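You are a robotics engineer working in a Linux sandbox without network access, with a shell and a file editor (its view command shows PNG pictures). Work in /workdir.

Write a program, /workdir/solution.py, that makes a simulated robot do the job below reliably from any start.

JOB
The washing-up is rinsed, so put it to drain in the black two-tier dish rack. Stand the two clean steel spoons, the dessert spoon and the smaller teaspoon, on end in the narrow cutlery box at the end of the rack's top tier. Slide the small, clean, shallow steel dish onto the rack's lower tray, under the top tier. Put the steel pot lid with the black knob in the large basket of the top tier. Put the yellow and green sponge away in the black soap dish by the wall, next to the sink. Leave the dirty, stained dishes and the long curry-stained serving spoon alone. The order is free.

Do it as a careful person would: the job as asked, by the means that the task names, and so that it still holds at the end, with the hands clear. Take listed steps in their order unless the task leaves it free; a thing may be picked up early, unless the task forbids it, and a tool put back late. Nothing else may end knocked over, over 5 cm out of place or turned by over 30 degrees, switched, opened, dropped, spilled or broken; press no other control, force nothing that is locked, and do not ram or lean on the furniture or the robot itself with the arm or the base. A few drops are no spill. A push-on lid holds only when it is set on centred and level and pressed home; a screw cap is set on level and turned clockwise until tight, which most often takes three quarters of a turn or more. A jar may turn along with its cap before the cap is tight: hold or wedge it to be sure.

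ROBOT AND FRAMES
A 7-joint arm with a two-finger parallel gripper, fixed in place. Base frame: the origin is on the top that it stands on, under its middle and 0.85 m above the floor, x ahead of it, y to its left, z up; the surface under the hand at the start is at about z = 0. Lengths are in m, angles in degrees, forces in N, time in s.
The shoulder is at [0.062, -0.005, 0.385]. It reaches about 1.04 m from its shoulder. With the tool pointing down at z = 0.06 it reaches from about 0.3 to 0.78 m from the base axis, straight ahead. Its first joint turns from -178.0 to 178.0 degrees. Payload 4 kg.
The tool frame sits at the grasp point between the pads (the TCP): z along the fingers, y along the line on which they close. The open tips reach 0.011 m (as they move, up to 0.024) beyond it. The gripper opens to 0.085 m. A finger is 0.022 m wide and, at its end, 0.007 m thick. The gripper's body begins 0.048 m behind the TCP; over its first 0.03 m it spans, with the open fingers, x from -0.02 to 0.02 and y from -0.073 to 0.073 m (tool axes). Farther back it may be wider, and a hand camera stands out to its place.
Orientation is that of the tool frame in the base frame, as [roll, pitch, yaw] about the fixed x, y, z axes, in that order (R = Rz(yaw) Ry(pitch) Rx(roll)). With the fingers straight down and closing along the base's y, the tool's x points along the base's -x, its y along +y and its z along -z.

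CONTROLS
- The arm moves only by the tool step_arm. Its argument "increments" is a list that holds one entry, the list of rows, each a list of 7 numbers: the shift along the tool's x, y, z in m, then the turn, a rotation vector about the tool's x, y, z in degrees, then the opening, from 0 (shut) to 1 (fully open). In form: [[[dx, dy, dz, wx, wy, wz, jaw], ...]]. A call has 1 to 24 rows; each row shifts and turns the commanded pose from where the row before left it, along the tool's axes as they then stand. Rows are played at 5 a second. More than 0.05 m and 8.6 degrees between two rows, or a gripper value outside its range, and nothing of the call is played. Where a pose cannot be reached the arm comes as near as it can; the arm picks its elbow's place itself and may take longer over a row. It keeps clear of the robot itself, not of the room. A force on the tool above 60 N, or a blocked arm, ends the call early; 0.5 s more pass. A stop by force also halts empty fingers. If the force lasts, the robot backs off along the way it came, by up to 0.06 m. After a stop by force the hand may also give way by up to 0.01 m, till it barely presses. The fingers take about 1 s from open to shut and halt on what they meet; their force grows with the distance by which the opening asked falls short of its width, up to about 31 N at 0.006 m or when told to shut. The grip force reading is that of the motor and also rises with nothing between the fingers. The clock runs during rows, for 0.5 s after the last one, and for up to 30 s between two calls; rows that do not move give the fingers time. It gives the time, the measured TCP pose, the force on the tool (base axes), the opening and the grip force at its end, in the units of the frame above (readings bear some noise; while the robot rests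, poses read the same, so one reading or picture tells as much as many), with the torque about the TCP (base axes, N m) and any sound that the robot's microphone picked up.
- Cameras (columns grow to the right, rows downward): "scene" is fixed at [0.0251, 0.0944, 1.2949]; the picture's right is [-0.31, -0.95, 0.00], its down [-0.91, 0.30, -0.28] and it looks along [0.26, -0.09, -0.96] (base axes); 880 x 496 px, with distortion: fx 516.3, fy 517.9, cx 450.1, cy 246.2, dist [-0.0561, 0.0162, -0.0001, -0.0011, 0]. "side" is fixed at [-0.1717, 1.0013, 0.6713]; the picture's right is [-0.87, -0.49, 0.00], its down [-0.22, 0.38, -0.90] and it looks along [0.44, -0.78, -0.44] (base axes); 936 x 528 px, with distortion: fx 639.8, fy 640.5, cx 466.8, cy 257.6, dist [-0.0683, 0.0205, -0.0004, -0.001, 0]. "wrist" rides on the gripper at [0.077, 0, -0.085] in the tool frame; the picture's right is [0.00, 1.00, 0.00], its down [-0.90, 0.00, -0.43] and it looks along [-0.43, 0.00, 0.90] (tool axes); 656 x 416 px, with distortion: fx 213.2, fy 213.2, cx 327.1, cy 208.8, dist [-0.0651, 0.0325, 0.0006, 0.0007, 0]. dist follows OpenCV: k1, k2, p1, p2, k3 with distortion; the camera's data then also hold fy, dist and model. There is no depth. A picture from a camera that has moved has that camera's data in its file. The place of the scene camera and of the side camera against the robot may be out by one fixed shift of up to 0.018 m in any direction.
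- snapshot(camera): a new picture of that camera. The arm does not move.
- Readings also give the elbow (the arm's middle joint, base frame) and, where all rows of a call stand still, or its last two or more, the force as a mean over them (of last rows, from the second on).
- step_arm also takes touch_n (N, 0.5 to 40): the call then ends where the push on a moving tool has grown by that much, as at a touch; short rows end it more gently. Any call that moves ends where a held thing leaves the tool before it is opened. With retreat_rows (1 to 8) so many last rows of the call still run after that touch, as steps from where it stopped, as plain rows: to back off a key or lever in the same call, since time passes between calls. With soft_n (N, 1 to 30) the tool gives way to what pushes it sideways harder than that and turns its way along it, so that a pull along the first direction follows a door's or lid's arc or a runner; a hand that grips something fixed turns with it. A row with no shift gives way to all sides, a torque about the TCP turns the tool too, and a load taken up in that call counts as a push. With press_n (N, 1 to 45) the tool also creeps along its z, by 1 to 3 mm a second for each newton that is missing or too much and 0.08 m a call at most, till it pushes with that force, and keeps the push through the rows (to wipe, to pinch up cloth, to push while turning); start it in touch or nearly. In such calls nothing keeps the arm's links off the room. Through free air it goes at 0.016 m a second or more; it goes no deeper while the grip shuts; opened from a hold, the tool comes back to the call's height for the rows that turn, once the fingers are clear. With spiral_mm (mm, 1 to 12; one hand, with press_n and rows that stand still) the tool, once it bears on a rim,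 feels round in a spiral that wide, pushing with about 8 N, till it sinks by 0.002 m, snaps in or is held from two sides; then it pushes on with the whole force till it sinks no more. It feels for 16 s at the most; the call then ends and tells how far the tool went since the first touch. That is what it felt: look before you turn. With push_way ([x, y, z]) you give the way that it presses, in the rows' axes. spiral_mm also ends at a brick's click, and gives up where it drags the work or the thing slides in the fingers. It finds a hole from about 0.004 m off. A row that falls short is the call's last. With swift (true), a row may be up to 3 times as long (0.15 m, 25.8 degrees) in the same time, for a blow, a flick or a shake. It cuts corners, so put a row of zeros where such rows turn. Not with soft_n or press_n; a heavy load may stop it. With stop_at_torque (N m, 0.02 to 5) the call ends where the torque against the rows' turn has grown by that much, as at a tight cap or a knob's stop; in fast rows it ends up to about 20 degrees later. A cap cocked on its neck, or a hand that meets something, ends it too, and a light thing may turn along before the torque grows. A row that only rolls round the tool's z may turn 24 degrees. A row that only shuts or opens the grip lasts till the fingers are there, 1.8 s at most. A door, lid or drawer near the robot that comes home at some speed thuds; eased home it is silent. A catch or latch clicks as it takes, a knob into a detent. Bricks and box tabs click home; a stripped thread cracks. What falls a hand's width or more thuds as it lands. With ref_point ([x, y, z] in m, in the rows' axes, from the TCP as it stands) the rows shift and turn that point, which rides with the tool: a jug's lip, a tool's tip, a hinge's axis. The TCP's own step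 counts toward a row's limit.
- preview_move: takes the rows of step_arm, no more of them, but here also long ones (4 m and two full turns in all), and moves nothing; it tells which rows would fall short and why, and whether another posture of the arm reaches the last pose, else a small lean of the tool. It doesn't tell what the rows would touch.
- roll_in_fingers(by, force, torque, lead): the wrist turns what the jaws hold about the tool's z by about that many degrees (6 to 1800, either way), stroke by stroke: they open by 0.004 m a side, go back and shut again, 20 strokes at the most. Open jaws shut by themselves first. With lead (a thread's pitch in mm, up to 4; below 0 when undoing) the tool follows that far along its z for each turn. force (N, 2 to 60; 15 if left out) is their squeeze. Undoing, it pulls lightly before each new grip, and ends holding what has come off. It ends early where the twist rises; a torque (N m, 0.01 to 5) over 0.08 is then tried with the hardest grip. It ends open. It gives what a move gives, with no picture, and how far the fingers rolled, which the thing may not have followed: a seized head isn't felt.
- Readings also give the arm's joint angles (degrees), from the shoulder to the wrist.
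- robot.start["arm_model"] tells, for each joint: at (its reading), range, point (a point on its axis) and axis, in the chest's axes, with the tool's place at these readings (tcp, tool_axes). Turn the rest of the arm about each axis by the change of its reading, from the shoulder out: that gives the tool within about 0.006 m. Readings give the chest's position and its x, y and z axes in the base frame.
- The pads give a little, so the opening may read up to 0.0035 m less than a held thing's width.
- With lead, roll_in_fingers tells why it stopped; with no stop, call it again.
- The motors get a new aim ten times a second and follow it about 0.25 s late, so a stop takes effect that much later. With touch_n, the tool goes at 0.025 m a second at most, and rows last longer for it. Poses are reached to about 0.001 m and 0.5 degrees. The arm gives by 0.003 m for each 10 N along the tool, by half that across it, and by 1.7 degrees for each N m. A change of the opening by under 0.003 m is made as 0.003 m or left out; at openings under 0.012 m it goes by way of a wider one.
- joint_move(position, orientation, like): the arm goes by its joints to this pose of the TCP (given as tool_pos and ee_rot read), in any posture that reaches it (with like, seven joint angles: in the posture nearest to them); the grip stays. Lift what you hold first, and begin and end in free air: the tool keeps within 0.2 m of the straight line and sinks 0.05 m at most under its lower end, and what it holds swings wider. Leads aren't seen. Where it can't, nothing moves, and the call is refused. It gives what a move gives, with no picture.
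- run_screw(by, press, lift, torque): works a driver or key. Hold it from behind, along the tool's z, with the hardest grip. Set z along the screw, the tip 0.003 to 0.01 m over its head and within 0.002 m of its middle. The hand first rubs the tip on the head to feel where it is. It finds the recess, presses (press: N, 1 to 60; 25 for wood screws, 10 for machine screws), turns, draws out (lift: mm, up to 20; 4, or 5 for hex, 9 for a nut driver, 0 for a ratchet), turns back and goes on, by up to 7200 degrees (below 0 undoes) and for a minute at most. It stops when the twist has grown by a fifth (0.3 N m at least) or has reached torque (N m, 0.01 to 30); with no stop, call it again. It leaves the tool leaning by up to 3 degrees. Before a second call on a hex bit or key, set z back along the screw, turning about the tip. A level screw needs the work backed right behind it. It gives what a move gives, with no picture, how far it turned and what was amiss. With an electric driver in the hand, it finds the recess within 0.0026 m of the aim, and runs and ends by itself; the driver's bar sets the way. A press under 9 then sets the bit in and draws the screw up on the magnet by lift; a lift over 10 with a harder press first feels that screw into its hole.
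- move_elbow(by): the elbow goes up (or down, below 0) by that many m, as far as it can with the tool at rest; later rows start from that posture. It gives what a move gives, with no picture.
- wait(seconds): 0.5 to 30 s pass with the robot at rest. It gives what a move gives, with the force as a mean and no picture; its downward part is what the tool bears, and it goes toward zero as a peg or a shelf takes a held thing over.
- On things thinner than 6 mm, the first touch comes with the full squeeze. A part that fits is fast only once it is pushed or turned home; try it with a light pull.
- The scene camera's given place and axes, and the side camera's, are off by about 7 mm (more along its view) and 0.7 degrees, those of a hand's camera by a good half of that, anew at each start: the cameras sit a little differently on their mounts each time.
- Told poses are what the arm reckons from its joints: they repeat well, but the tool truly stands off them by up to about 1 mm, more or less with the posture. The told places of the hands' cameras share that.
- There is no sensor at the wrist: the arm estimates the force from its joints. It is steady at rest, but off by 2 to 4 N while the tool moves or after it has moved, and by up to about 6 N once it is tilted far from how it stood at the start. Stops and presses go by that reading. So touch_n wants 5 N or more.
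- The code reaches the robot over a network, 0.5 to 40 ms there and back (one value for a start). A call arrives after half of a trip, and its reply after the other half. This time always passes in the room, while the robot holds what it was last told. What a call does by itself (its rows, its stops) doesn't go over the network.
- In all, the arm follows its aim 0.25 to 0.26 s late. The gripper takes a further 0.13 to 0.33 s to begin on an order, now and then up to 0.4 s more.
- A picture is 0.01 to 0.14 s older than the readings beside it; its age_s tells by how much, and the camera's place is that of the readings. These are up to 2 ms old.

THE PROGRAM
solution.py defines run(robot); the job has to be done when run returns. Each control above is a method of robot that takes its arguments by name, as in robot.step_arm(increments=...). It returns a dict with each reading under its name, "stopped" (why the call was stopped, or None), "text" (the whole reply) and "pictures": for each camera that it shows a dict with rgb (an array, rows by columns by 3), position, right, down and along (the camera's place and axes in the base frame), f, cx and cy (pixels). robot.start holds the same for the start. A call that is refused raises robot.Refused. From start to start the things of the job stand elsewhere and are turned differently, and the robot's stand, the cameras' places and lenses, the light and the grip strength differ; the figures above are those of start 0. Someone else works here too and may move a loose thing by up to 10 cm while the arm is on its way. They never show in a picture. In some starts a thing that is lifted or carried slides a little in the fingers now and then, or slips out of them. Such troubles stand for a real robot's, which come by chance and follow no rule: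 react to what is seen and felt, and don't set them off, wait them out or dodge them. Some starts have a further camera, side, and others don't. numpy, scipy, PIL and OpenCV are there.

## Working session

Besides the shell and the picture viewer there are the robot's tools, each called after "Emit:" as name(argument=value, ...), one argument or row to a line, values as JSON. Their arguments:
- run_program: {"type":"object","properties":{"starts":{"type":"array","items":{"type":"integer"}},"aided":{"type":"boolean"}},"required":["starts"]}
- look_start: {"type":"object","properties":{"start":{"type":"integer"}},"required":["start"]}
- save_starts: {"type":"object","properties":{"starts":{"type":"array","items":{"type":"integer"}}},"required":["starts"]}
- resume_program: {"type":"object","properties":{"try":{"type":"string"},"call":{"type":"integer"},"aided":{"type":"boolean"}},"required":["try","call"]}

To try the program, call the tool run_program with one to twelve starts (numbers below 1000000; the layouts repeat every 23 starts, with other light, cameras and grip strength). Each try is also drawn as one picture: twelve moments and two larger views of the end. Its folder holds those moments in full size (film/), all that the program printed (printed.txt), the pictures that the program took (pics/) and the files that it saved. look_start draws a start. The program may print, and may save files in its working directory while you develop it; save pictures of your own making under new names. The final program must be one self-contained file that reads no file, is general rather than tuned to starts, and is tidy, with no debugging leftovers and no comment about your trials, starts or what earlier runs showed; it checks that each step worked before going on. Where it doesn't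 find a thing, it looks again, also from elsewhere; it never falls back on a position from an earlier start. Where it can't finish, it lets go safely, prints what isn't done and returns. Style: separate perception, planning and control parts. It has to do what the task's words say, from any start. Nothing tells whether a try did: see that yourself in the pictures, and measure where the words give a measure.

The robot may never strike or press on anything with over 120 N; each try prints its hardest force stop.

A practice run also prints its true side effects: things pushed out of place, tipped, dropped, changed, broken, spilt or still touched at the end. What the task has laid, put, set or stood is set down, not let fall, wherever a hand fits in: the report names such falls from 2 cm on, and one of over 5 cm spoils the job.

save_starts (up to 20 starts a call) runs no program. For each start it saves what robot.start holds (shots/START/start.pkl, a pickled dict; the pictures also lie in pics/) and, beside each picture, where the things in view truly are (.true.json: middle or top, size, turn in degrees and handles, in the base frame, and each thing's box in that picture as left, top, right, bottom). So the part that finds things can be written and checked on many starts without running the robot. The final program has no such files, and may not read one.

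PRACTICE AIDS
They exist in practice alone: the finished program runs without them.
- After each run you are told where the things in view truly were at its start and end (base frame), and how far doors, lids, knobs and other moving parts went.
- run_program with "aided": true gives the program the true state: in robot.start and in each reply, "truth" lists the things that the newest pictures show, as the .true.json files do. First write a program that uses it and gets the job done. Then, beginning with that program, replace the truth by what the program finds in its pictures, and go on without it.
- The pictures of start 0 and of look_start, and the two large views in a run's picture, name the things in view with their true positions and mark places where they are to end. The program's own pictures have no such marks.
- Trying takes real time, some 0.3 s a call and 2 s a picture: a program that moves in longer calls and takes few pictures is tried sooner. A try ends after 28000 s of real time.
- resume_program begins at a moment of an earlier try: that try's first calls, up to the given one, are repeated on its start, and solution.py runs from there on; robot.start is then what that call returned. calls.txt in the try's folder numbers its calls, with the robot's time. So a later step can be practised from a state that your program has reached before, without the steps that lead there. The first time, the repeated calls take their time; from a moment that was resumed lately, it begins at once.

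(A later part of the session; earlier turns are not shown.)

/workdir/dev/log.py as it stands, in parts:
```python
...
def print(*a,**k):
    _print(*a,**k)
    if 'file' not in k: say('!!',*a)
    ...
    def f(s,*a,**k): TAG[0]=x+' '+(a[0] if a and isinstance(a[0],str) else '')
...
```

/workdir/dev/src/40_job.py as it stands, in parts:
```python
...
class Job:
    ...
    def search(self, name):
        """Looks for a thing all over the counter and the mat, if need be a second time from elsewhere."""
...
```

Emit:
run_program(
  starts=[64,65,66,67,68,69,70,71,72,73],
  aided=true,
)

```text
start 64: the program ran to its end; ended at 722 s after 298 calls; force stops 0; side effects: none; picture: runs/034_start64/film.png
truly, at the start (base frame, m): spoon middle [0.214, 0.24, 0.009], turned -13.0 degrees; dish rack cutlery box top [0.546, 0.039, 0.179], turned 180.0 degrees; teaspoon middle [0.388, 0.55, 0.007], turned -90.0 degrees; steel chutney dish middle [0.143, 0.496, 0.015], turned -156.0 degrees; dish rack lower tray top [0.546, -0.138, 0.033], turned 180.0 degrees; pot lid middle [0.485, 0.315, 0.028], turned 120.0 degrees; dish rack top basket top [0.546, -0.186, 0.179], turned 180.0 degrees; sponge middle [0.62, 0.582, 0.016]; black soap dish top [0.005, -0.284, 0.004], turned 180.0 degrees; canister middle [0.6, 0.43, 0.773], turned -97.0 degrees
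truly, at the end (base frame, m): spoon middle [0.51, 0.085, 0.269], turned -90.0 degrees; dish rack cutlery box top [0.546, 0.039, 0.179], turned 180.0 degrees; teaspoon middle [0.449, 0.081, 0.246], turned -89.0 degrees; steel chutney dish middle [0.474, -0.138, 0.048], turned 116.0 degrees; dish rack lower tray top [0.546, -0.138, 0.033], turned 180.0 degrees; pot lid middle [0.547, -0.188, 0.25], turned 120.0 degrees; dish rack top basket top [0.546, -0.186, 0.179], turned 180.0 degrees; sponge middle [0.034, -0.284, 0.032]; black soap dish top [0.005, -0.284, 0.004], turned 180.0 degrees
truly, parts that move: sink wall socket switch turns from -7 (shut) to 7 (open) degrees: -7 at the start, -7 to -7 on the way, -7 at the end; left tap handle turns from 0 (shut) to 90 (open) degrees: 0 at the start, 0 to 0 on the way, 0 at the end
Trouble with the teaspoon: it is not in the hand.
Trouble with the teaspoon: it is not in the hand.
Everything is put away.

start 65: the program ran to its end; ended at 1214 s after 511 calls; force stops 0; side effects: none; picture: runs/034_start65/film.png
truly, at the start (base frame, m): spoon middle [0.365, 0.319, 0.009], turned -168.0 degrees; dish rack cutlery box top [0.584, 0.039, 0.179], turned 180.0 degrees; teaspoon middle [0.415, 0.418, 0.007], turned -6.0 degrees; steel chutney dish middle [0.177, 0.363, 0.015], turned 139.0 degrees; dish rack lower tray top [0.584, -0.138, 0.033], turned 180.0 degrees; pot lid middle [0.66, 0.371, 0.028], turned -4.0 degrees; dish rack top basket top [0.584, -0.186, 0.179], turned 180.0 degrees; sponge middle [0.551, 0.556, 0.016]; black soap dish top [0.055, -0.284, 0.004], turned 180.0 degrees; dish rack middle [0.584, -0.138, 0.138], turned 180.0 degrees
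truly, at the end (base frame, m): spoon middle [0.543, 0.085, 0.271], turned -83.0 degrees; dish rack cutlery box top [0.584, 0.038, 0.179], turned 180.0 degrees; teaspoon middle [0.488, 0.082, 0.246], turned -91.0 degrees; steel chutney dish middle [0.517, -0.139, 0.048], turned -79.0 degrees; dish rack lower tray top [0.584, -0.138, 0.033], turned 180.0 degrees; pot lid middle [0.583, -0.185, 0.25], turned 0.0 degrees; dish rack top basket top [0.584, -0.186, 0.179], turned 180.0 degrees; sponge middle [0.08, -0.282, 0.032]; black soap dish top [0.055, -0.284, 0.004], turned 180.0 degrees
truly, parts that move: sink wall socket switch turns from -7 (shut) to 7 (open) degrees: -7 at the start, -7 to -7 on the way, -7 at the end; left tap handle turns from 0 (shut) to 90 (open) degrees: 0 at the start, 0 to 0 on the way, 0 at the end
Trouble with the dessert spoon: it is not in the hand.
Trouble with the dessert spoon: it is not seen where it should be.
Trouble with the teaspoon: it is not in the hand.
Trouble with the teaspoon: it is not in the hand.
Everything is put away.

start 66: the program ran to its end; ended at 438 s after 183 calls; force stops 0; side effects: none; picture: runs/034_start66/film.png
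truly, at the start (base frame, m): spoon middle [0.429, 0.372, 0.009], turned 79.0 degrees; dish rack cutlery box top [0.593, 0.039, 0.179], turned 180.0 degrees; teaspoon middle [0.45, 0.604, 0.007], turned -132.0 degrees; steel chutney dish middle [0.283, 0.313, 0.015], turned -136.0 degrees; dish rack lower tray top [0.593, -0.138, 0.033], turned 180.0 degrees; pot lid middle [0.632, 0.387, 0.028], turned 5.0 degrees; dish rack top basket top [0.593, -0.186, 0.179], turned 180.0 degrees; sponge middle [0.65, 0.604, 0.016]; black soap dish top [0.055, -0.284, 0.004], turned 180.0 degrees
truly, at the end (base frame, m): spoon middle [0.554, 0.085, 0.271], turned -80.0 degrees; dish rack cutlery box top [0.593, 0.039, 0.179], turned -180.0 degrees; teaspoon middle [0.494, 0.084, 0.247], turned -85.0 degrees; steel chutney dish middle [0.526, -0.137, 0.048], turned -31.0 degrees; dish rack lower tray top [0.593, -0.138, 0.033], turned -180.0 degrees; pot lid middle [0.592, -0.186, 0.25], turned 5.0 degrees; dish rack top basket top [0.593, -0.186, 0.179], turned -180.0 degrees; sponge middle [0.084, -0.284, 0.032]; black soap dish top [0.055, -0.284, 0.004], turned 180.0 degrees
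truly, parts that move: sink wall socket switch turns from -7 (shut) to 7 (open) degrees: -7 at the start, -7 to -7 on the way, -7 at the end; left tap handle turns from 0 (shut) to 90 (open) degrees: 0 at the start, 0 to 0 on the way, 0 at the end
Everything is put away.

start 67: the program ran to its end; ended at 1052 s after 432 calls; force stops 0; side effects: none; picture: runs/034_start67/film.png
truly, at the start (base frame, m): spoon middle [0.441, 0.277, 0.009], turned 79.0 degrees; dish rack cutlery box top [0.61, 0.039, 0.179], turned 180.0 degrees; teaspoon middle [0.435, 0.537, 0.007], turned 6.0 degrees; steel chutney dish middle [0.287, 0.281, 0.015], turned 58.0 degrees; dish rack lower tray top [0.61, -0.138, 0.033], turned 180.0 degrees; pot lid middle [0.646, 0.333, 0.028], turned 99.0 degrees; dish rack top basket top [0.61, -0.186, 0.179], turned 180.0 degrees; sponge middle [0.632, 0.543, 0.016]; black soap dish top [0.055, -0.284, 0.004], turned 180.0 degrees; canister middle [0.65, 0.43, 0.773], turned -97.0 degrees
truly, at the end (base frame, m): spoon middle [0.57, 0.062, 0.245], turned -91.0 degrees; dish rack cutlery box top [0.61, 0.039, 0.179], turned 180.0 degrees; teaspoon middle [0.511, 0.082, 0.246], turned -87.0 degrees; steel chutney dish middle [0.545, -0.138, 0.048], turned -7.0 degrees; dish rack lower tray top [0.61, -0.138, 0.033], turned 180.0 degrees; pot lid middle [0.609, -0.187, 0.25], turned 104.0 degrees; dish rack top basket top [0.61, -0.186, 0.179], turned 180.0 degrees; sponge middle [0.084, -0.284, 0.032]; black soap dish top [0.055, -0.284, 0.004], turned 180.0 degrees
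truly, parts that move: sink wall socket switch turns from -7 (shut) to 7 (open) degrees: -7 at the start, -7 to -7 on the way, -7 at the end; left tap handle turns from 0 (shut) to 90 (open) degrees: 0 at the start, 0 to 0 on the way, 0 at the end
Trouble with the dessert spoon: it is not in the hand.
Trouble with the dessert spoon: it is not in the hand.
Trouble with the dessert spoon: it is not in the hand.
Trouble with the dessert spoon: it is not seen in its place.
Not done: the dessert spoon, because it is not seen in its place.

start 68: the program ran to its end; ended at 579 s after 224 calls; force stops 0; side effects: none; picture: runs/034_start68/film.png
truly, at the start (base frame, m): spoon middle [0.307, 0.248, 0.009], turned -32.0 degrees; dish rack cutlery box top [0.591, 0.039, 0.179], turned 180.0 degrees; teaspoon middle [0.433, 0.55, 0.007], turned -90.0 degrees; steel chutney dish middle [0.194, 0.533, 0.015], turned -128.0 degrees; dish rack lower tray top [0.591, -0.138, 0.033], turned 180.0 degrees; pot lid middle [0.681, 0.291, 0.028], turned 176.0 degrees; dish rack top basket top [0.591, -0.186, 0.179], turned 180.0 degrees; sponge middle [0.535, 0.571, 0.016]; black soap dish top [0.055, -0.284, 0.004], turned 180.0 degrees; dish rack middle [0.591, -0.138, 0.138], turned 180.0 degrees; sink wall socket switch middle [0.276, -0.39, 0.31], turned to -7.0 degrees (shut -7.0, open 7.0)
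truly, at the end (base frame, m): spoon middle [0.551, 0.085, 0.271], turned -79.0 degrees; dish rack cutlery box top [0.591, 0.039, 0.179], turned 180.0 degrees; teaspoon middle [0.495, 0.083, 0.246], turned -96.0 degrees; steel chutney dish middle [0.524, -0.138, 0.048], turned 159.0 degrees; dish rack lower tray top [0.591, -0.138, 0.033], turned 180.0 degrees; pot lid middle [0.59, -0.187, 0.25], turned 175.0 degrees; dish rack top basket top [0.591, -0.186, 0.179], turned 180.0 degrees; sponge middle [0.083, -0.284, 0.032]; black soap dish top [0.055, -0.284, 0.004], turned 180.0 degrees
truly, parts that move: sink wall socket switch turns from -7 (shut) to 7 (open) degrees: -7 at the start, -7 to -7 on the way, -7 at the end; left tap handle turns from 0 (shut) to 90 (open) degrees: 0 at the start, 0 to 0 on the way, 0 at the end
Everything is put away.

start 69: the program ran to its end; ended at 665 s after 304 calls; force stops 0; side effects: none; picture: runs/034_start69/film.png
truly, at the start (base frame, m): spoon middle [0.293, 0.274, 0.009], turned 179.0 degrees; dish rack cutlery box top [0.581, 0.039, 0.179], turned 180.0 degrees; teaspoon middle [0.446, 0.535, 0.007], turned -144.0 degrees; steel chutney dish middle [0.241, 0.405, 0.015], turned 68.0 degrees; dish rack lower tray top [0.581, -0.138, 0.033], turned 180.0 degrees; pot lid middle [0.624, 0.311, 0.028], turned 101.0 degrees; dish rack top basket top [0.581, -0.186, 0.179], turned 180.0 degrees; sponge middle [0.7, 0.509, 0.016]; black soap dish top [0.055, -0.284, 0.004], turned 180.0 degrees; dish rack middle [0.581, -0.138, 0.138], turned 180.0 degrees; sink wall socket switch middle [0.276, -0.39, 0.31], turned to -7.0 degrees (shut -7.0, open 7.0)
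truly, at the end (base frame, m): spoon middle [0.54, 0.062, 0.245], turned -86.0 degrees; dish rack cutlery box top [0.581, 0.039, 0.179], turned 180.0 degrees; teaspoon middle [0.484, 0.083, 0.246], turned -86.0 degrees; steel chutney dish middle [0.514, -0.139, 0.048], turned -46.0 degrees; dish rack lower tray top [0.581, -0.138, 0.033], turned 180.0 degrees; pot lid middle [0.581, -0.188, 0.25], turned 102.0 degrees; dish rack top basket top [0.581, -0.186, 0.179], turned 180.0 degrees; sponge middle [0.084, -0.284, 0.032]; black soap dish top [0.055, -0.284, 0.004], turned 180.0 degrees
truly, parts that move: sink wall socket switch turns from -7 (shut) to 7 (open) degrees: -7 at the start, -7 to -7 on the way, -7 at the end; left tap handle turns from 0 (shut) to 90 (open) degrees: 0 at the start, 0 to 0 on the way, 0 at the end
Trouble with the dessert spoon: it is not seen in its place.
Not done: the dessert spoon, because it is not seen in its place.

start 70: the program ran to its end; ended at 597 s after 233 calls; force stops 0; side effects: none; picture: runs/034_start70/film.png
truly, at the start (base frame, m): spoon middle [0.204, 0.287, 0.009], turned -82.0 degrees; dish rack cutlery box top [0.543, -0.011, 0.179], turned 180.0 degrees; teaspoon middle [0.392, 0.43, 0.007], turned 38.0 degrees; steel chutney dish middle [0.107, 0.415, 0.015], turned 7.0 degrees; dish rack lower tray top [0.543, -0.188, 0.033], turned 180.0 degrees; pot lid middle [0.481, 0.235, 0.028], turned 98.0 degrees; dish rack top basket top [0.543, -0.236, 0.179], turned 180.0 degrees; sponge middle [0.527, 0.518, 0.016]; black soap dish top [0.005, -0.334, 0.004], turned 180.0 degrees
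truly, at the end (base frame, m): spoon middle [0.521, 0.035, 0.271], turned -88.0 degrees; dish rack cutlery box top [0.543, -0.011, 0.179], turned 180.0 degrees; teaspoon middle [0.445, 0.034, 0.247], turned -89.0 degrees; steel chutney dish middle [0.478, -0.158, 0.048], turned -125.0 degrees; dish rack lower tray top [0.543, -0.188, 0.033], turned 180.0 degrees; pot lid middle [0.543, -0.236, 0.25], turned 98.0 degrees; dish rack top basket top [0.543, -0.236, 0.179], turned 180.0 degrees; sponge middle [0.035, -0.333, 0.032]; black soap dish top [0.005, -0.334, 0.004], turned 180.0 degrees
truly, parts that move: sink wall socket switch turns from -7 (shut) to 7 (open) degrees: -7 at the start, -7 to -7 on the way, -7 at the end; left tap handle turns from 0 (shut) to 90 (open) degrees: 0 at the start, 0 to 0 on the way, 0 at the end
Everything is put away.

start 71: the program ran to its end; ended at 811 s after 336 calls; force stops 0; side effects: none; picture: runs/034_start71/film.png
truly, at the start (base frame, m): spoon middle [0.265, 0.311, 0.009], turned -170.0 degrees; dish rack cutlery box top [0.578, 0.039, 0.179], turned 180.0 degrees; teaspoon middle [0.445, 0.543, 0.007], turned -128.0 degrees; steel chutney dish middle [0.283, 0.497, 0.015], turned -37.0 degrees; dish rack lower tray top [0.578, -0.138, 0.033], turned 180.0 degrees; pot lid middle [0.682, 0.297, 0.028], turned 60.0 degrees; dish rack top basket top [0.578, -0.186, 0.179], turned 180.0 degrees; sponge middle [0.71, 0.607, 0.016]; black soap dish top [0.055, -0.284, 0.004], turned 180.0 degrees; dish rack middle [0.578, -0.138, 0.138], turned 180.0 degrees
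truly, at the end (base frame, m): spoon middle [0.54, 0.085, 0.271], turned -84.0 degrees; teaspoon middle [0.482, 0.082, 0.246], turned -90.0 degrees; steel chutney dish middle [0.511, -0.138, 0.048], turned -110.0 degrees; dish rack lower tray top [0.578, -0.138, 0.033], turned 180.0 degrees; pot lid middle [0.579, -0.186, 0.25], turned 62.0 degrees; dish rack top basket top [0.578, -0.186, 0.179], turned 180.0 degrees; sponge middle [0.082, -0.284, 0.032]; black soap dish top [0.055, -0.284, 0.004], turned 180.0 degrees
truly, parts that move: sink wall socket switch turns from -7 (shut) to 7 (open) degrees: -7 at the start, -7 to -7 on the way, -7 at the end; left tap handle turns from 0 (shut) to 90 (open) degrees: 0 at the start, 0 to 0 on the way, 0 at the end
Trouble with the teaspoon: it is not seen where it should be.
Trouble with the teaspoon: it is not in the hand.
Trouble with the teaspoon: it is not in the hand.
Trouble with the teaspoon: it is not in the hand.
Trouble with the teaspoon: it is not in the hand.
Everything is put away.

start 72: the program ran to its end; ended at 488 s after 204 calls; force stops 0; side effects: none; picture: runs/034_start72/film.png
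truly, at the start (base frame, m): spoon middle [0.34, 0.257, 0.009], turned 115.0 degrees; dish rack cutlery box top [0.596, 0.039, 0.179], turned 180.0 degrees; teaspoon middle [0.405, 0.576, 0.007], turned -50.0 degrees; steel chutney dish middle [0.223, 0.499, 0.015], turned 28.0 degrees; dish rack lower tray top [0.596, -0.138, 0.033], turned 180.0 degrees; pot lid middle [0.557, 0.323, 0.028], turned -24.0 degrees; dish rack top basket top [0.596, -0.186, 0.179], turned 180.0 degrees; sponge middle [0.556, 0.569, 0.016]; black soap dish top [0.055, -0.284, 0.004], turned 180.0 degrees; sink wall socket switch middle [0.276, -0.39, 0.31], turned to -7.0 degrees (shut -7.0, open 7.0); dish rack middle [0.596, -0.138, 0.138], turned 180.0 degrees; hand grater middle [0.11, -0.392, 0.47], turned 180.0 degrees
truly, at the end (base frame, m): spoon middle [0.556, 0.085, 0.271], turned -80.0 degrees; dish rack cutlery box top [0.596, 0.039, 0.179], turned 180.0 degrees; teaspoon middle [0.497, 0.083, 0.246], turned -85.0 degrees; steel chutney dish middle [0.529, -0.139, 0.048], turned -45.0 degrees; dish rack lower tray top [0.596, -0.138, 0.033], turned 180.0 degrees; pot lid middle [0.596, -0.186, 0.25], turned -24.0 degrees; dish rack top basket top [0.596, -0.186, 0.179], turned 180.0 degrees; sponge middle [0.085, -0.285, 0.032]; black soap dish top [0.055, -0.284, 0.004], turned 180.0 degrees
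truly, parts that move: sink wall socket switch turns from -7 (shut) to 7 (open) degrees: -7 at the start, -7 to -7 on the way, -7 at the end; left tap handle turns from 0 (shut) to 90 (open) degrees: 0 at the start, 0 to 0 on the way, 0 at the end
Everything is put away.

start 73: the program ran to its end; ended at 662 s after 270 calls; force stops 0; side effects: none; picture: runs/034_start73/film.png
truly, at the start (base frame, m): spoon middle [0.522, 0.418, 0.009], turned -165.0 degrees; dish rack cutlery box top [0.586, 0.039, 0.179], turned 180.0 degrees; teaspoon middle [0.488, 0.561, 0.007], turned 111.0 degrees; steel chutney dish middle [0.214, 0.362, 0.015], turned -94.0 degrees; dish rack lower tray top [0.586, -0.138, 0.033], turned 180.0 degrees; pot lid middle [0.649, 0.245, 0.028], turned -94.0 degrees; dish rack top basket top [0.586, -0.186, 0.179], turned 180.0 degrees; sponge middle [0.644, 0.574, 0.016]; sink wall socket switch middle [0.276, -0.39, 0.31], turned to -7.0 degrees (shut -7.0, open 7.0); dish rack middle [0.586, -0.138, 0.138], turned 180.0 degrees; hand grater middle [0.11, -0.392, 0.47], turned 180.0 degrees; drying mat middle [0.532, -0.133, 0.002], turned 180.0 degrees
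truly, at the end (base frame, m): spoon middle [0.547, 0.085, 0.268], turned -81.0 degrees; dish rack cutlery box top [0.586, 0.039, 0.179], turned 180.0 degrees; teaspoon middle [0.486, 0.083, 0.246], turned -85.0 degrees; steel chutney dish middle [0.521, -0.136, 0.048], turned 177.0 degrees; dish rack lower tray top [0.586, -0.138, 0.033], turned 180.0 degrees; pot lid middle [0.585, -0.183, 0.25], turned -85.0 degrees; dish rack top basket top [0.586, -0.186, 0.179], turned 180.0 degrees; sponge middle [0.084, -0.283, 0.032]; black soap dish top [0.055, -0.284, 0.004], turned 180.0 degrees
truly, parts that move: sink wall socket switch turns from -7 (shut) to 7 (open) degrees: -7 at the start, -7 to -7 on the way, -7 at the end; left tap handle turns from 0 (shut) to 90 (open) degrees: 0 at the start, 0 to 0 on the way, 0 at the end
Trouble with the dessert spoon: it is not in the hand.
Trouble with the teaspoon: it is not in the hand.
Trouble with the teaspoon: it is not in the hand.
Everything is put away.
```

```bash
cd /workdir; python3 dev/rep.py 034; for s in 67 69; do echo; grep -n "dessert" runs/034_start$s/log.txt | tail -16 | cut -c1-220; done
```

```text
== 034_start64 [722] end cpu 94 pics 77
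   [521] stop: row 5: LEFT  [0.4008, 0.3845, 0.0964] [0.9, -0.7, -0.1] w 0.0
   [523] backed out [0.4009 0.3845 0.0964] true [0.399, 0.435, 0.007] yaw 90.0 tilt 5
   [600] stop: row 7: LEFT  [0.471, 0.2666, 0.15] [1.6, -0.9, 1.0] w 0.0
   [602] backed out [0.4709 0.2667 0.1499] true [0.486, 0.268, 0.008] yaw 79.0 tilt 176
   placed: pot lid T0.94 t0; steel dish T0.62 t0; sponge T1.02 tNone; dessert spoon T0.78 t112; teaspoon T0.62 t74; stages 4
== 034_start65 [1214] end cpu 180 pics 146
   [260] find teaspoon 3 #32 [0.398 0.419] -6 up 0.0,1.0 lik [0.79] err [-17.3 1.5] -0.2 tilt 0
   [297] stop: row 5: LEFT  [0.4073, 0.3284, 0.0966] [-0.6, 2.0, -3.6] w 0.0
   [299] backed out [0.4073 0.3284 0.0966] true [0.388, 0.323, 0.009] yaw -168.0 tilt 0
   [357] lies_at dessert spoon #40 False 0.17 true [0.335, 0.324, 0.009] yaw -168.0 tilt 4
   [361] backed out [0.4304 0.3325 0.0955] true [0.336, 0.323, 0.009] yaw -167.0 tilt 4
   [361] !! dessert spoon: it is not seen where it should be.
   [591] stop: row 12: LEFT  [0.4662, 0.2165, 0.2664] [-2.1, 2.3, -2.9] w 0.0
   [593] backed out [0.4662 0.2165 0.2665] true [0.421, 0.14, 0.009] yaw 56.0 tilt 18
   [609] find teaspoon 3 #65 [0.42 0.136] 54 up 0.0,1.0 lik [0.84] err [-0.8 -3.7] -2.3 tilt 18
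   [708] stop: row 14: LEFT  [0.48, 0.2063, 0.3281] [-3.3, 4.7, -3.0] w 0.0
   [710] backed out [0.4801 0.2062 0.3281] true [0.45, 0.13, 0.008] yaw 170.0 tilt 176
   [736] PLAN teaspoon DRAG (0, 90, -27) head 90 -> 90 berth [0.478 0.226] 12 p [ 39. 48. 0. 107. 29. 46. -153.] cpu 126
   [755] dragged teaspoon want [0.478 0.2259] true [0.45, 0.13, 0.008] yaw 170.0 tilt 176
   [787] PLAN teaspoon DRAG (0, 90, -27) head 90 -> 90 berth [0.478 0.226] 12 p [ 39. 48. 0. 107. 29. 46. -153.] cpu 132
   [806] dragged teaspoon want [0.4779 0.226 ] true [0.45, 0.129, 0.008] yaw 170.0 tilt 176
   [838] PLAN teaspoon DRAG (0, 90, -27) head 90 -> 90 berth [0.479 0.226] 12 p [ 38. 48. 0. 107. 29. 46. -153.] cpu 137
   [857] dragged teaspoon want [0.4786 0.2259] true [0.45, 0.129, 0.008] yaw 170.0 tilt 176
   [889] PLAN teaspoon DRAG (0, 90, -27) head 90 -> 90 berth [0.479 0.226] 12 p [ 38. 48. 0. 107. 29. 46. -153.] cpu 143
   [908] dragged teaspoon want [0.4787 0.2255] true [0.45, 0.129, 0.008] yaw 170.0 tilt 176
   [941] PLAN teaspoon DRAG (0, 90, -27) head 90 -> 90 berth [0.478 0.226] 12 p [ 39. 48. 0. 107. 29. 46. -153.] cpu 149
   [960] dragged teaspoon want [0.4784 0.2258] true [0.45, 0.129, 0.008] yaw 170.0 tilt 176
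   [992] PLAN teaspoon DRAG (0, 90, -27) head 90 -> 90 berth [0.478 0.226] 12 p [ 39. 48. 0. 107. 29. 46. -153.] cpu 155
   [1011] dragged teaspoon want [0.4779 0.2258] true [0.45, 0.129, 0.008] yaw 170.0 tilt 176
   [1043] PLAN teaspoon DRAG (0, 90, -27) head 90 -> 90 berth [0.478 0.226] 12 p [ 38. 48. 0. 107. 29. 46. -153.] cpu 161
   [1062] dragged teaspoon want [0.4782 0.2255] true [0.453, 0.141, 0.008] yaw 169.0 tilt 176
   placed: pot lid T0.95 t0; steel dish T0.62 t0; sponge T0.98 tNone; dessert spoon T1.05 t108; teaspoon T0.61 t76; stages 3
== 034_start66 [438] end cpu 59 pics 48
   placed: pot lid T0.99 t0; steel dish T0.75 t0; sponge T0.98 tNone; dessert spoon T1.03 t108; teaspoon T0.77 t107; stages 1
== 034_start67 [1052] end cpu 177 pics 140
   [347] stop: row 17: LEFT  [0.5643, 0.1894, 0.41] [2.2, -1.9, -1.6] w 0.0
   [348] backed out [0.5643 0.1896 0.4096] true [0.651, 0.136, 0.009] yaw 173.0 tilt 17
   [376] PLAN dessert spoon DRAG (1, 120, -42) head 120 -> 120 berth [0.583 0.206] 19 p [ 38. 60. 0. 87. 54. 55. -139.] cpu 63
   [400] dragged dessert spoon want [0.5826 0.2064] true [0.582, 0.207, 0.009] yaw 172.0 tilt 0
   [447] stop: row 17: LEFT  [0.5956, 0.2169, 0.3358] [1.3, -0.1, -1.2] w 0.0
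   [448] backed out [0.5957 0.217 0.3361] true [0.689, 0.155, 0.009] yaw 159.0 tilt 0
   [520] stop: row 13: LEFT  [0.4984, 0.4749, 0.0741] [0.9, -0.1, -1.6] w 0.0
   [523] backed out [0.528 0.419 0.0785] true [0.557, 0.396, 0.009] yaw 172.0 tilt 14
   [673] in_place dessert spoon #76 False 0.0 want [0.576 0.071 0.274] true [0.57, 0.062, 0.245] yaw -91.0 tilt 139
   [674] in_place dessert spoon #77 False 0.19 want [0.576 0.071 0.274] true [0.57, 0.062, 0.245] yaw -91.0 tilt 139
   [676] in_place dessert spoon #78 False 0.26 want [0.576 0.071 0.274] true [0.57, 0.062, 0.245] yaw -91.0 tilt 139
   [677] in_place dessert spoon #79 False 0.39 want [0.576 0.071 0.274] true [0.57, 0.062, 0.245] yaw -91.0 tilt 139
   [677] !! dessert spoon: it is not seen in its place.
   [722] find dessert spoon 12 #92 NOT FOUND lik [] true [0.57, 0.062, 0.245] yaw -91.0 tilt 139
   [785] find dessert spoon 12 #104 NOT FOUND lik [] true [0.57, 0.062, 0.245] yaw -91.0 tilt 139
   [976] find dessert spoon 12 #128 NOT FOUND lik [] true [0.57, 0.062, 0.245] yaw -91.0 tilt 139
   [1040] find dessert spoon 12 #140 NOT FOUND lik [] true [0.57, 0.062, 0.245] yaw -91.0 tilt 139
   [1052] !! Not done: the dessert spoon, because it is not seen in its place.
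   placed: pot lid T0.98 t0; steel dish T0.74 t0; sponge T1.0 tNone; dessert spoon F0.0 t139; dessert spoon F0.19 t139; dessert spoon F0.26 t139; dessert spoon F0.39 t139; teaspoon T0.6 t109; stages 4
== 034_start68 [579] end cpu 93 pics 58
   [398] find teaspoon 3 #42 NOT FOUND lik [0.78] true [0.433, 0.55, 0.007] yaw -90.0 tilt 0
   placed: pot lid T0.98 t0; steel dish T0.73 t0; sponge T0.99 tNone; dessert spoon T1.0 t107; teaspoon T0.68 t109; stages 3
== 034_start69 [665] end cpu 77 pics 102
   [320] in_place dessert spoon #38 False 0.11 want [0.547 0.07 0.274] true [0.54, 0.062, 0.245] yaw -86.0 tilt 139
   [321] in_place dessert spoon #39 False 0.25 want [0.547 0.07 0.274] true [0.54, 0.062, 0.245] yaw -86.0 tilt 139
   [323] in_place dessert spoon #40 False 0.18 want [0.547 0.07 0.274] true [0.54, 0.062, 0.245] yaw -86.0 tilt 139
   [325] in_place dessert spoon #41 False 0.36 want [0.547 0.07 0.274] true [0.54, 0.062, 0.245] yaw -86.0 tilt 139
   [325] !! dessert spoon: it is not seen in its place.
   [370] find dessert spoon 12 #54 NOT FOUND lik [] true [0.54, 0.062, 0.245] yaw -86.0 tilt 139
   [428] find dessert spoon 12 #66 NOT FOUND lik [] true [0.54, 0.062, 0.245] yaw -86.0 tilt 139
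   [594] find dessert spoon 12 #90 NOT FOUND lik [] true [0.54, 0.062, 0.245] yaw -86.0 tilt 139
   [653] find dessert spoon 12 #102 NOT FOUND lik [] true [0.54, 0.062, 0.245] yaw -86.0 tilt 139
   [665] !! Not done: the dessert spoon, because it is not seen in its place.
   placed: pot lid T0.98 t0; steel dish T0.81 t0; sponge T0.87 tNone; dessert spoon F0.11 t139; dessert spoon F0.25 t139; dessert spoon F0.18 t139; dessert spoon F0.36 t139; teaspoon T0.65 t108; stages 1
== 034_start70 [597] end cpu 126 pics 65
   [58] find steel dish 12 #12 NOT FOUND lik [] true [0.107, 0.415, 0.015] yaw 7.0 tilt 0
   placed: pot lid T0.92 t0; steel dish T0.78 t0; sponge T0.89 tNone; dessert spoon T1.04 t106; teaspoon T0.68 t106; stages 2
== 034_start71 [811] end cpu 145 pics 91
   [385] lies_at teaspoon #45 False 0.03 true [0.455, 0.458, 0.007] yaw -137.0 tilt 18
   [388] backed out [0.4532 0.5548 0.0935] true [0.455, 0.458, 0.007] yaw -137.0 tilt 18
   [388] !! teaspoon: it is not seen where it should be.
   [488] stop: row 5: LEFT  [0.3985, 0.388, 0.0958] [-0.9, 1.2, 0.3] w 0.0
   [489] backed out [0.3985 0.3881 0.0959] true [0.398, 0.42, 0.007] yaw 91.0 tilt 5
   [535] stop: row 5: LEFT  [0.4361, 0.2882, 0.1295] [-1.5, -0.8, 0.5] w 0.0
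   [536] backed out [0.436 0.2884 0.1294] true [0.401, 0.335, 0.007] yaw 74.0 tilt 0
   [601] stop: row 17: LEFT  [0.4807, 0.1919, 0.419] [-1.5, -4.7, -4.9] w 0.0
   [603] backed out [0.4806 0.1921 0.4187] true [0.445, 0.206, 0.008] yaw -70.0 tilt 176
   [674] backed out [0.4401 0.2188 0.0933] true [0.432, 0.236, 0.008] yaw -68.0 tilt 176
   placed: pot lid T0.92 t0; steel dish T0.82 t0; sponge T0.96 tNone; dessert spoon T1.03 t108; teaspoon T0.52 t77; stages 5
== 034_start72 [488] end cpu 64 pics 53
   placed: pot lid T0.91 t0; steel dish T0.87 t0; sponge T0.98 tNone; dessert spoon T1.02 t108; teaspoon T0.67 t108; stages 2
== 034_start73 [662] end cpu 98 pics 75
   [216] find dessert spoon 3 #29 NOT FOUND lik [0.77] true [0.522, 0.418, 0.009] yaw -165.0 tilt 0
   [216] find teaspoon 3 #29 [0.501 0.56 ] 117 up -0.0,-1.0 lik [0.82] err [12.6 -0.8] 5.7 tilt 0
   [332] find teaspoon 3 #40 NOT FOUND lik [0.77] true [0.488, 0.561, 0.007] yaw 111.0 tilt 0
   [364] stop: row 4: LEFT  [0.4005, 0.3955, 0.0808] [-0.5, -0.7, 1.4] w 0.0
   [370] backed out [0.401 0.3963 0.0969] true [0.399, 0.437, 0.009] yaw 90.0 tilt 0
   [522] stop: row 5: LEFT  [0.5088, 0.5095, 0.0966] [2.2, 0.6, 1.5] w 0.0
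   [524] backed out [0.5087 0.5097 0.0966] true [0.499, 0.536, 0.007] yaw 112.0 tilt 18
   [564] stop: row 4: LEFT  [0.518, 0.4843, 0.0806] [-1.5, 0.3, -0.9] w 0.0
   [566] backed out [0.518 0.4843 0.0802] true [0.5, 0.533, 0.007] yaw 111.0 tilt 18
   placed: pot lid T0.93 t0; steel dish T0.71 t0; sponge T1.0 tNone; dessert spoon T0.69 t112; teaspoon T0.59 t108; stages 1

108:[619] PLAN dessert spoon final (-0.18, 180, -30) head -90 -> -72 berth [-0.034  0.209] 8 p [ 52.  52.  36. 120. -97.  53. 149.] cpu 124
109:[637]   lies_at dessert spoon #73 True 0.75 true [0.4, 0.372, 0.009] yaw 90.0 tilt 4
113:[648]   lies_at dessert spoon #75 True 0.7 true [0.399, 0.372, 0.009] yaw 90.0 tilt 0
114:[652]   lifted dessert spoon w 0.0105 true [0.4, 0.371, 0.079] yaw 91.0 tilt 4 inhand [29 -1 37] nominal [25  0 45]
115:[656]   above dessert spoon w 0.0105 true [0.573, 0.157, 0.397] yaw -94.0 tilt 104 inhand [28  0 37]
118:[672]   down dessert spoon true [0.57, 0.062, 0.245] yaw -91.0 tilt 139
119:[673]   in_place dessert spoon #76 False 0.0 want [0.576 0.071 0.274] true [0.57, 0.062, 0.245] yaw -91.0 tilt 139
120:[674]   in_place dessert spoon #77 False 0.19 want [0.576 0.071 0.274] true [0.57, 0.062, 0.245] yaw -91.0 tilt 139
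121:[676]   in_place dessert spoon #78 False 0.26 want [0.576 0.071 0.274] true [0.57, 0.062, 0.245] yaw -91.0 tilt 139
122:[677]   in_place dessert spoon #79 False 0.39 want [0.576 0.071 0.274] true [0.57, 0.062, 0.245] yaw -91.0 tilt 139
123:[677] !! Trouble with the dessert spoon: it is not seen in its place.
124:[722]   find dessert spoon 12 #92 NOT FOUND lik [] true [0.57, 0.062, 0.245] yaw -91.0 tilt 139
126:[785]   find dessert spoon 12 #104 NOT FOUND lik [] true [0.57, 0.062, 0.245] yaw -91.0 tilt 139
149:[976]   find dessert spoon 12 #128 NOT FOUND lik [] true [0.57, 0.062, 0.245] yaw -91.0 tilt 139
150:[1040]   find dessert spoon 12 #140 NOT FOUND lik [] true [0.57, 0.062, 0.245] yaw -91.0 tilt 139
151:[1052] !! Not done: the dessert spoon, because it is not seen in its place.

46:[266] PLAN dessert spoon final (-0.18, 180, -30) head -1 -> -72 berth [-0.034  0.209] 7 p [ 27.  55.  -9.  93. -11.  58. 154.] cpu 45
47:[283]   lies_at dessert spoon #35 True 0.78 true [0.293, 0.274, 0.009] yaw 179.0 tilt 0
51:[294]   lies_at dessert spoon #37 True 0.76 true [0.293, 0.274, 0.009] yaw 179.0 tilt 0
52:[298]   lifted dessert spoon w 0.0107 true [0.294, 0.275, 0.079] yaw 179.0 tilt 0 inhand [30  1 37] nominal [25  0 45]
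53:[302]   above dessert spoon w 0.0107 true [0.544, 0.159, 0.396] yaw -89.0 tilt 104 inhand [30  0 37]
56:[318]   down dessert spoon true [0.54, 0.062, 0.245] yaw -86.0 tilt 139
57:[320]   in_place dessert spoon #38 False 0.11 want [0.547 0.07  0.274] true [0.54, 0.062, 0.245] yaw -86.0 tilt 139
58:[321]   in_place dessert spoon #39 False 0.25 want [0.547 0.07  0.274] true [0.54, 0.062, 0.245] yaw -86.0 tilt 139
59:[323]   in_place dessert spoon #40 False 0.18 want [0.547 0.07  0.274] true [0.54, 0.062, 0.245] yaw -86.0 tilt 139
60:[325]   in_place dessert spoon #41 False 0.36 want [0.547 0.07  0.274] true [0.54, 0.062, 0.245] yaw -86.0 tilt 139
61:[325] !! Trouble with the dessert spoon: it is not seen in its place.
62:[370]   find dessert spoon 12 #54 NOT FOUND lik [] true [0.54, 0.062, 0.245] yaw -86.0 tilt 139
63:[428]   find dessert spoon 12 #66 NOT FOUND lik [] true [0.54, 0.062, 0.245] yaw -86.0 tilt 139
86:[594]   find dessert spoon 12 #90 NOT FOUND lik [] true [0.54, 0.062, 0.245] yaw -86.0 tilt 139
87:[653]   find dessert spoon 12 #102 NOT FOUND lik [] true [0.54, 0.062, 0.245] yaw -86.0 tilt 139
88:[665] !! Not done: the dessert spoon, because it is not seen in its place.
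```

```bash
cd /workdir; cat > dev/p/tab.py <<'E'
import sys,glob,re
name=sys.argv[1]
for d in sorted(glob.glob('/workdir/runs/0*_start*')):
    if d.split('/')[-1][:3]<sys.argv[2]: continue
    try: L=open(d+'/log.txt').read().splitlines()
    except: continue
    for i,l in enumerate(L):
        if f'down {name}' in l:
            j=max(k for k in range(i) if f'PLAN {name}' in L[k])
            if 'final' not in L[j]: continue
            seg='\n'.join(L[j:i+1]); f=lambda p:(re.findall(p,seg) or ['-'])[-1]
            rack=re.search(r'furniture \S+ \S+ \(array\(\[\s*(\S+),\s+(\S+?)\s*\]',"\n".join(L))
            rx,ry=float(rack[1]),float(rack[2])
            rel=[float(v) for v in f(r'release at \[(.*?)\]').split()]
            st=re.findall(r'stop:.*?(\[[-\d., ]+\]) (\[[-\d., ]+\])',seg[seg.index('above'):]) if 'above' in seg else []
            print(d.split('/')[-1].replace('start',''),f(r'final \(.*?(-\d+)\)'),'hd',f(r'-> (\S+) berth'),'x',f(r'berth \[\s*(\S+)'),'ab',f(r'above.*yaw (\S+) tilt (\d+)'),f(r'above.*inhand (\[.*?\])'),'rel y%.1f z%.1f'%((rel[1]-ry)*1e3,rel[2]*1e3),'F',f(r'release at .* F (\[.*?\])'),'touch' if st else '','=>',*f(r'down.*yaw (\S+) tilt (\d+)'))
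E
python3 dev/p/tab.py "dessert spoon" 025 | tr -d "'"
```

```text
025_1 -30 hd -90 x -0.036 ab (-90.0, 104) [29 -1 37] rel y246.4 z310.8 F [0.3, 1.6, 0.2] touch => -90.0 106
025_2 -30 hd -90 x -0.036 ab (-89.0, 104) [28  0 36] rel y243.9 z309.4 F [-2.9, -0.5, -1.3] touch => -90.0 108
026_1 -30 hd -90 x -0.036 ab (-91.0, 104) [31 -1 37] rel y247.3 z311.8 F [1.5, 0.4, 0.5] touch => -88.0 106
026_3 -30 hd -90 x -0.036 ab (-90.0, 104) [28 -1 37] rel y245.8 z309.1 F [1.1, 3.8, -1.2] touch => -89.0 106
026_4 -30 hd -90 x -0.012 ab (-86.0, 104) [28  0 37] rel y244.9 z309.7 F [1.1, -0.1, -0.1] touch => -88.0 107
026_5 -30 hd -90 x -0.032 ab (-83.0, 105) [29  0 38] rel y245.7 z310.8 F [0.8, -0.9, -1.1] touch => -74.0 108
026_6 -30 hd -90 x -0.024 ab (-90.0, 104) [29  0 38] rel y245.7 z310.9 F [1.6, -3.3, 1.7] touch => -89.0 107Traceback (most recent call last):
  File "/workdir/dev/p/tab.py", line 13, in <module>
    rx,ry=float(rack[1]),float(rack[2])
                ~~~~^^^
TypeError: 'NoneType' object is not subscriptable
```

```bash
cd /workdir; grep -h furniture runs/026_start7/log.txt | cut -c1-200; python3 - <<'E'
p='/workdir/dev/p/tab.py'; s=open(p).read()
s=s.replace(r'''rack=re.search(r'furniture \S+ \S+ \(array\(\[\s*(\S+),\s+(\S+?)\s*\]',"\n".join(L))''',r'''rack=re.search(r'furniture \S+ \S+ \(array\(\[\s*([-\d.]+)\s*,\s+([-\d.]+)',"\n".join(L))''')
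open(p,'w').write(s)
E
python3 dev/p/tab.py "dessert spoon" 025 | tr -d "'" | sed 's/ touch//; s/, /,/g'
```

```text
[56] furniture 0.801 -0.403 (array([ 0.58 , -0.139]), 0.1) (array([ 0.045, -0.283]), 0.4) {'soap dish': [1.0, 0.85], 'dish rack': [1.42]} [-0.0055  0.0006  0.0017 -0.0019  0.0003  0.0001]
025_1 -30 hd -90 x -0.036 ab (-90.0,104) [29 -1 37] rel y246.4 z310.8 F [0.3,1.6,0.2] => -90.0 106
025_2 -30 hd -90 x -0.036 ab (-89.0,104) [28  0 36] rel y243.9 z309.4 F [-2.9,-0.5,-1.3] => -90.0 108
026_1 -30 hd -90 x -0.036 ab (-91.0,104) [31 -1 37] rel y247.3 z311.8 F [1.5,0.4,0.5] => -88.0 106
026_3 -30 hd -90 x -0.036 ab (-90.0,104) [28 -1 37] rel y245.8 z309.1 F [1.1,3.8,-1.2] => -89.0 106
026_4 -30 hd -90 x -0.012 ab (-86.0,104) [28  0 37] rel y244.9 z309.7 F [1.1,-0.1,-0.1] => -88.0 107
026_5 -30 hd -90 x -0.032 ab (-83.0,105) [29  0 38] rel y245.7 z310.8 F [0.8,-0.9,-1.1] => -74.0 108
026_6 -30 hd -90 x -0.024 ab (-90.0,104) [29  0 38] rel y245.7 z310.9 F [1.6,-3.3,1.7] => -89.0 107
026_7 -30 hd -90 x -0.012 ab (-89.0,104) [30 -1 38] rel y245.1 z311.4 F [0.0,1.5,-1.8] => -89.0 108
027_10 -20 hd -90 x -0.036 ab (-88.0,104) [31  0 31] rel y244.3 z307.1 F [-0.6,0.7,-4.1] => -89.0 107
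027_3 -20 hd -90 x -0.036 ab (-90.0,105) [31 -1 31] rel y246.5 z306.5 F [0.4,3.5,-0.7] => -89.0 107
027_8 -20 hd -90 x -0.036 ab (-100.0,106) [30 -1 30] rel y244.4 z305.0 F [-0.1,0.3,2.1] => -106.0 109
027_9 -30 hd -90 x -0.036 ab (-90.0,107) [25  0 38] rel y246.4 z306.2 F [0.3,0.8,1.3] => -90.0 111
028_11 -20 hd -90 x -0.036 ab (-95.0,104) [32 -1 31] rel y242.8 z308.7 F [-1.8,-2.8,-1.6] => -91.0 107
030_13 -20 hd -90 x -0.036 ab (-86.0,104) [32  1 31] rel y243.8 z307.0 F [-0.6,-2.5,0.4] => -88.0 107
030_14 -30 hd -90 x -0.036 ab (-92.0,109) [22 -1 38] rel y245.9 z299.2 F [-3.1,-3.0,0.3]  => -91.0 109
030_15 -30 hd -90 x -0.036 ab (-88.0,104) [28  1 36] rel y246.4 z310.0 F [-0.2,2.8,-1.8] => -89.0 107
030_16 -20 hd -90 x -0.036 ab (-90.0,104) [30 -1 29] rel y244.7 z304.8 F [0.0,0.9,3.7] => -91.0 106
030_17 -30 hd -72 x -0.034 ab (-87.0,104) [29  1 38] rel y243.9 z311.3 F [0.5,2.0,-0.3] => -81.0 108
030_19 -30 hd -90 x -0.036 ab (-86.0,105) [29  0 37] rel y246.2 z310.3 F [1.0,0.4,-0.8] => -87.0 108
031_20 -30 hd -90 x -0.036 ab (-90.0,104) [29  0 37] rel y244.9 z310.3 F [1.6,-3.5,-4.5] => -90.0 107
031_21 -20 hd -90 x -0.036 ab (-89.0,104) [32  0 31] rel y243.7 z307.6 F [0.0,0.7,-0.2] => -90.0 108
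031_22 -30 hd -90 x -0.036 ab (-88.0,104) [30  0 38] rel y244.9 z311.3 F [1.7,2.9,-1.7] => -90.0 108
031_46 -30 hd -90 x -0.036 ab (-91.0,110) [23 -1 39] rel y244.5 z300.9 F [-0.9,2.3,3.5]  => -90.0 113
031_47 -30 hd -90 x -0.036 ab (-91.0,104) [29  0 38] rel y247.1 z310.2 F [-1.6,-0.6,-1.6] => -91.0 107
031_48 -30 hd -90 x -0.036 ab (-91.0,103) [25  0 35] rel y244.3 z307.1 F [0.1,-2.7,0.4] => -92.0 107
031_49 -30 hd -90 x -0.036 ab (-89.0,105) [28  0 38] rel y245.6 z310.2 F [4.9,-2.8,3.3] => -90.0 108
031_50 -30 hd -90 x -0.036 ab (-91.0,111) [25 -1 41] rel y247.1 z305.5 F [-0.3,-1.3,-1.4] => -89.0 115
032_21 -20 hd -90 x -0.036 ab (-91.0,104) [31 -1 30] rel y245.6 z307.0 F [0.2,-1.0,-0.1] => -90.0 107
032_51 -30 hd -90 x -0.036 ab (-92.0,104) [29  0 38] rel y245.7 z310.8 F [-0.6,-0.5,2.5] => -89.0 108
032_52 -30 hd -90 x -0.036 ab (-90.0,108) [25  0 38] rel y245.4 z305.7 F [1.8,-6.2,-0.6] => -90.0 113
032_53 -30 hd -90 x -0.036 ab (-90.0,104) [28  0 37] rel y244.6 z310.5 F [-2.5,-0.1,1.3] => -90.0 107
032_54 -20 hd -90 x -0.036 ab (-88.0,104) [31  1 30] rel y243.9 z306.0 F [6.3,0.4,-1.7] => -88.0 108
032_55 -30 hd -90 x -0.036 ab (-90.0,107) [27  0 39] rel y244.5 z308.7 F [-1.5,-3.3,-1.7] => -91.0 111
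032_56 -20 hd -90 x -0.036 ab (-92.0,105) [28 -1 30] rel y244.4 z303.4 F [0.6,-0.8,-0.8] => -92.0 109
032_57 -20 hd -90 x -0.036 ab (-90.0,104) [32  0 30] rel y243.5 z307.4 F [-0.2,1.3,-3.3] => -89.0 108
032_58 -30 hd -90 x -0.036 ab (-92.0,106) [29 -1 39] rel y243.9 z310.1 F [2.0,-1.9,0.5] => -91.0 110
032_59 -20 hd -90 x -0.036 ab (-94.0,104) [32 -1 31] rel y243.7 z307.6 F [1.7,2.9,3.7] => -91.0 108Traceback (most recent call last):
  File "/workdir/dev/p/tab.py", line 9, in <module>
    j=max(k for k in range(i) if f'PLAN {name}' in L[k])
ValueError: max() iterable argument is empty
```

```bash
cd /workdir; python3 dev/p/tab.py "dessert spoon" 034 | tr -d "'" | sed 's/ touch//; s/, /,/g'; echo; python3 dev/p/tab.py "teaspoon" 034 | tr -d "'" | sed 's/ touch//; s/, /,/g'; sed -n 52,57p runs/034_start69/log.txt | cut -c1-200
```

```text
034_64 -30 hd -90 x -0.036 ab (-90.0,107) [24  0 39] rel y246.0 z305.4 F [1.0,0.1,0.9] => -90.0 112
034_65 -20 hd -59 x -0.034 ab (-89.0,104) [31  0 31] rel y243.1 z305.3 F [-4.4,5.8,-4.3] => -83.0 108
034_66 -30 hd -72 x -0.034 ab (-86.0,105) [29  1 37] rel y246.8 z310.6 F [0.0,-1.0,-1.2] => -80.0 108
034_67 -30 hd -72 x -0.034 ab (-94.0,104) [28  0 37] rel y244.3 z310.0 F [0.0,-1.3,-0.9] => -91.0 139
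034_68 -30 hd -72 x -0.034 ab (-85.0,104) [30  0 37] rel y244.7 z312.3 F [-1.4,-2.8,1.2] => -79.0 107
034_69 -30 hd -72 x -0.034 ab (-89.0,104) [30  0 37] rel y246.4 z312.0 F [-0.9,-1.2,-0.4] => -86.0 139
034_70 -30 hd -90 x -0.024 ab (-88.0,104) [28  0 37] rel y246.8 z309.2 F [0.2,-3.9,-0.4] => -88.0 106
034_71 -30 hd -72 x -0.034 ab (-90.0,103) [28  0 37] rel y245.9 z309.4 F [-0.6,-4.1,-4.6] => -84.0 108
034_72 -20 hd -59 x -0.034 ab (-89.0,104) [32  0 31] rel y243.6 z307.4 F [4.7,-2.6,-0.2] => -80.0 108
034_73 -30 hd -72 x -0.034 ab (-87.0,108) [28 -1 39] rel y245.3 z308.6 F [4.0,-2.2,-2.0] => -81.0 112

034_64 -30 hd -90 x -0.096 ab (-89.0,77) [38  0 43] rel y241.5 z299.3 F [0.5,0.4,1.5]  => -89.0 74
034_65 -30 hd -90 x -0.096 ab (-90.0,73) [29  0 42] rel y242.4 z299.3 F [-5.2,3.7,-2.6]  => -91.0 76
034_66 -30 hd -90 x -0.096 ab (-89.0,107) [37  0 44] rel y250.8 z297.9 F [0.9,-1.7,-0.6]  => -85.0 107
034_67 -30 hd -71 x -0.095 ab (-91.0,107) [38 -2 44] rel y249.8 z295.6 F [0.5,-1.0,0.8]  => -87.0 109
034_68 -30 hd -90 x -0.096 ab (-88.0,107) [38  1 45] rel y250.0 z296.9 F [-2.5,-2.2,2.8]  => -96.0 109
034_69 -30 hd -90 x -0.096 ab (-89.0,107) [37  0 44] rel y250.5 z295.8 F [-2.6,-3.5,1.2]  => -86.0 108
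034_70 -30 hd -90 x -0.096 ab (-90.0,107) [35  0 43] rel y251.7 z297.6 F [1.0,-3.9,0.7]  => -89.0 106
034_71 -30 hd -90 x -0.096 ab (-89.0,77) [37  0 42] rel y243.4 z300.1 F [-0.3,-4.3,-3.6]  => -90.0 77
034_72 -30 hd -90 x -0.096 ab (-87.0,107) [38  0 45] rel y251.1 z296.7 F [3.3,-3.3,-0.7]  => -85.0 108
034_73 -30 hd -90 x -0.096 ab (-88.0,107) [37  0 44] rel y249.4 z296.1 F [4.2,-0.9,-1.3]  => -85.0 108
[298]   lifted dessert spoon w 0.0107 true [0.294, 0.275, 0.079] yaw 179.0 tilt 0 inhand [30  1 37] nominal [25  0 45]
[302]   above dessert spoon w 0.0107 true [0.544, 0.159, 0.396] yaw -89.0 tilt 104 inhand [30  0 37]
[314]    stop: stopped in row 11: the force on the tool changed by as much as was ask  [0.5428, 0.1074, 0.3111] [-0.1, -1.4, 0.1] w 0.0107
[315]   release at [0.5427 0.1074 0.312 ] F [-0.9, -1.2, -0.4] w 0.0107
[318]   down dessert spoon true [0.54, 0.062, 0.245] yaw -86.0 tilt 139
[320]   in_place dessert spoon #38 False 0.11 want [0.547 0.07  0.274] true [0.54, 0.062, 0.245] yaw -86.0 tilt 139
```

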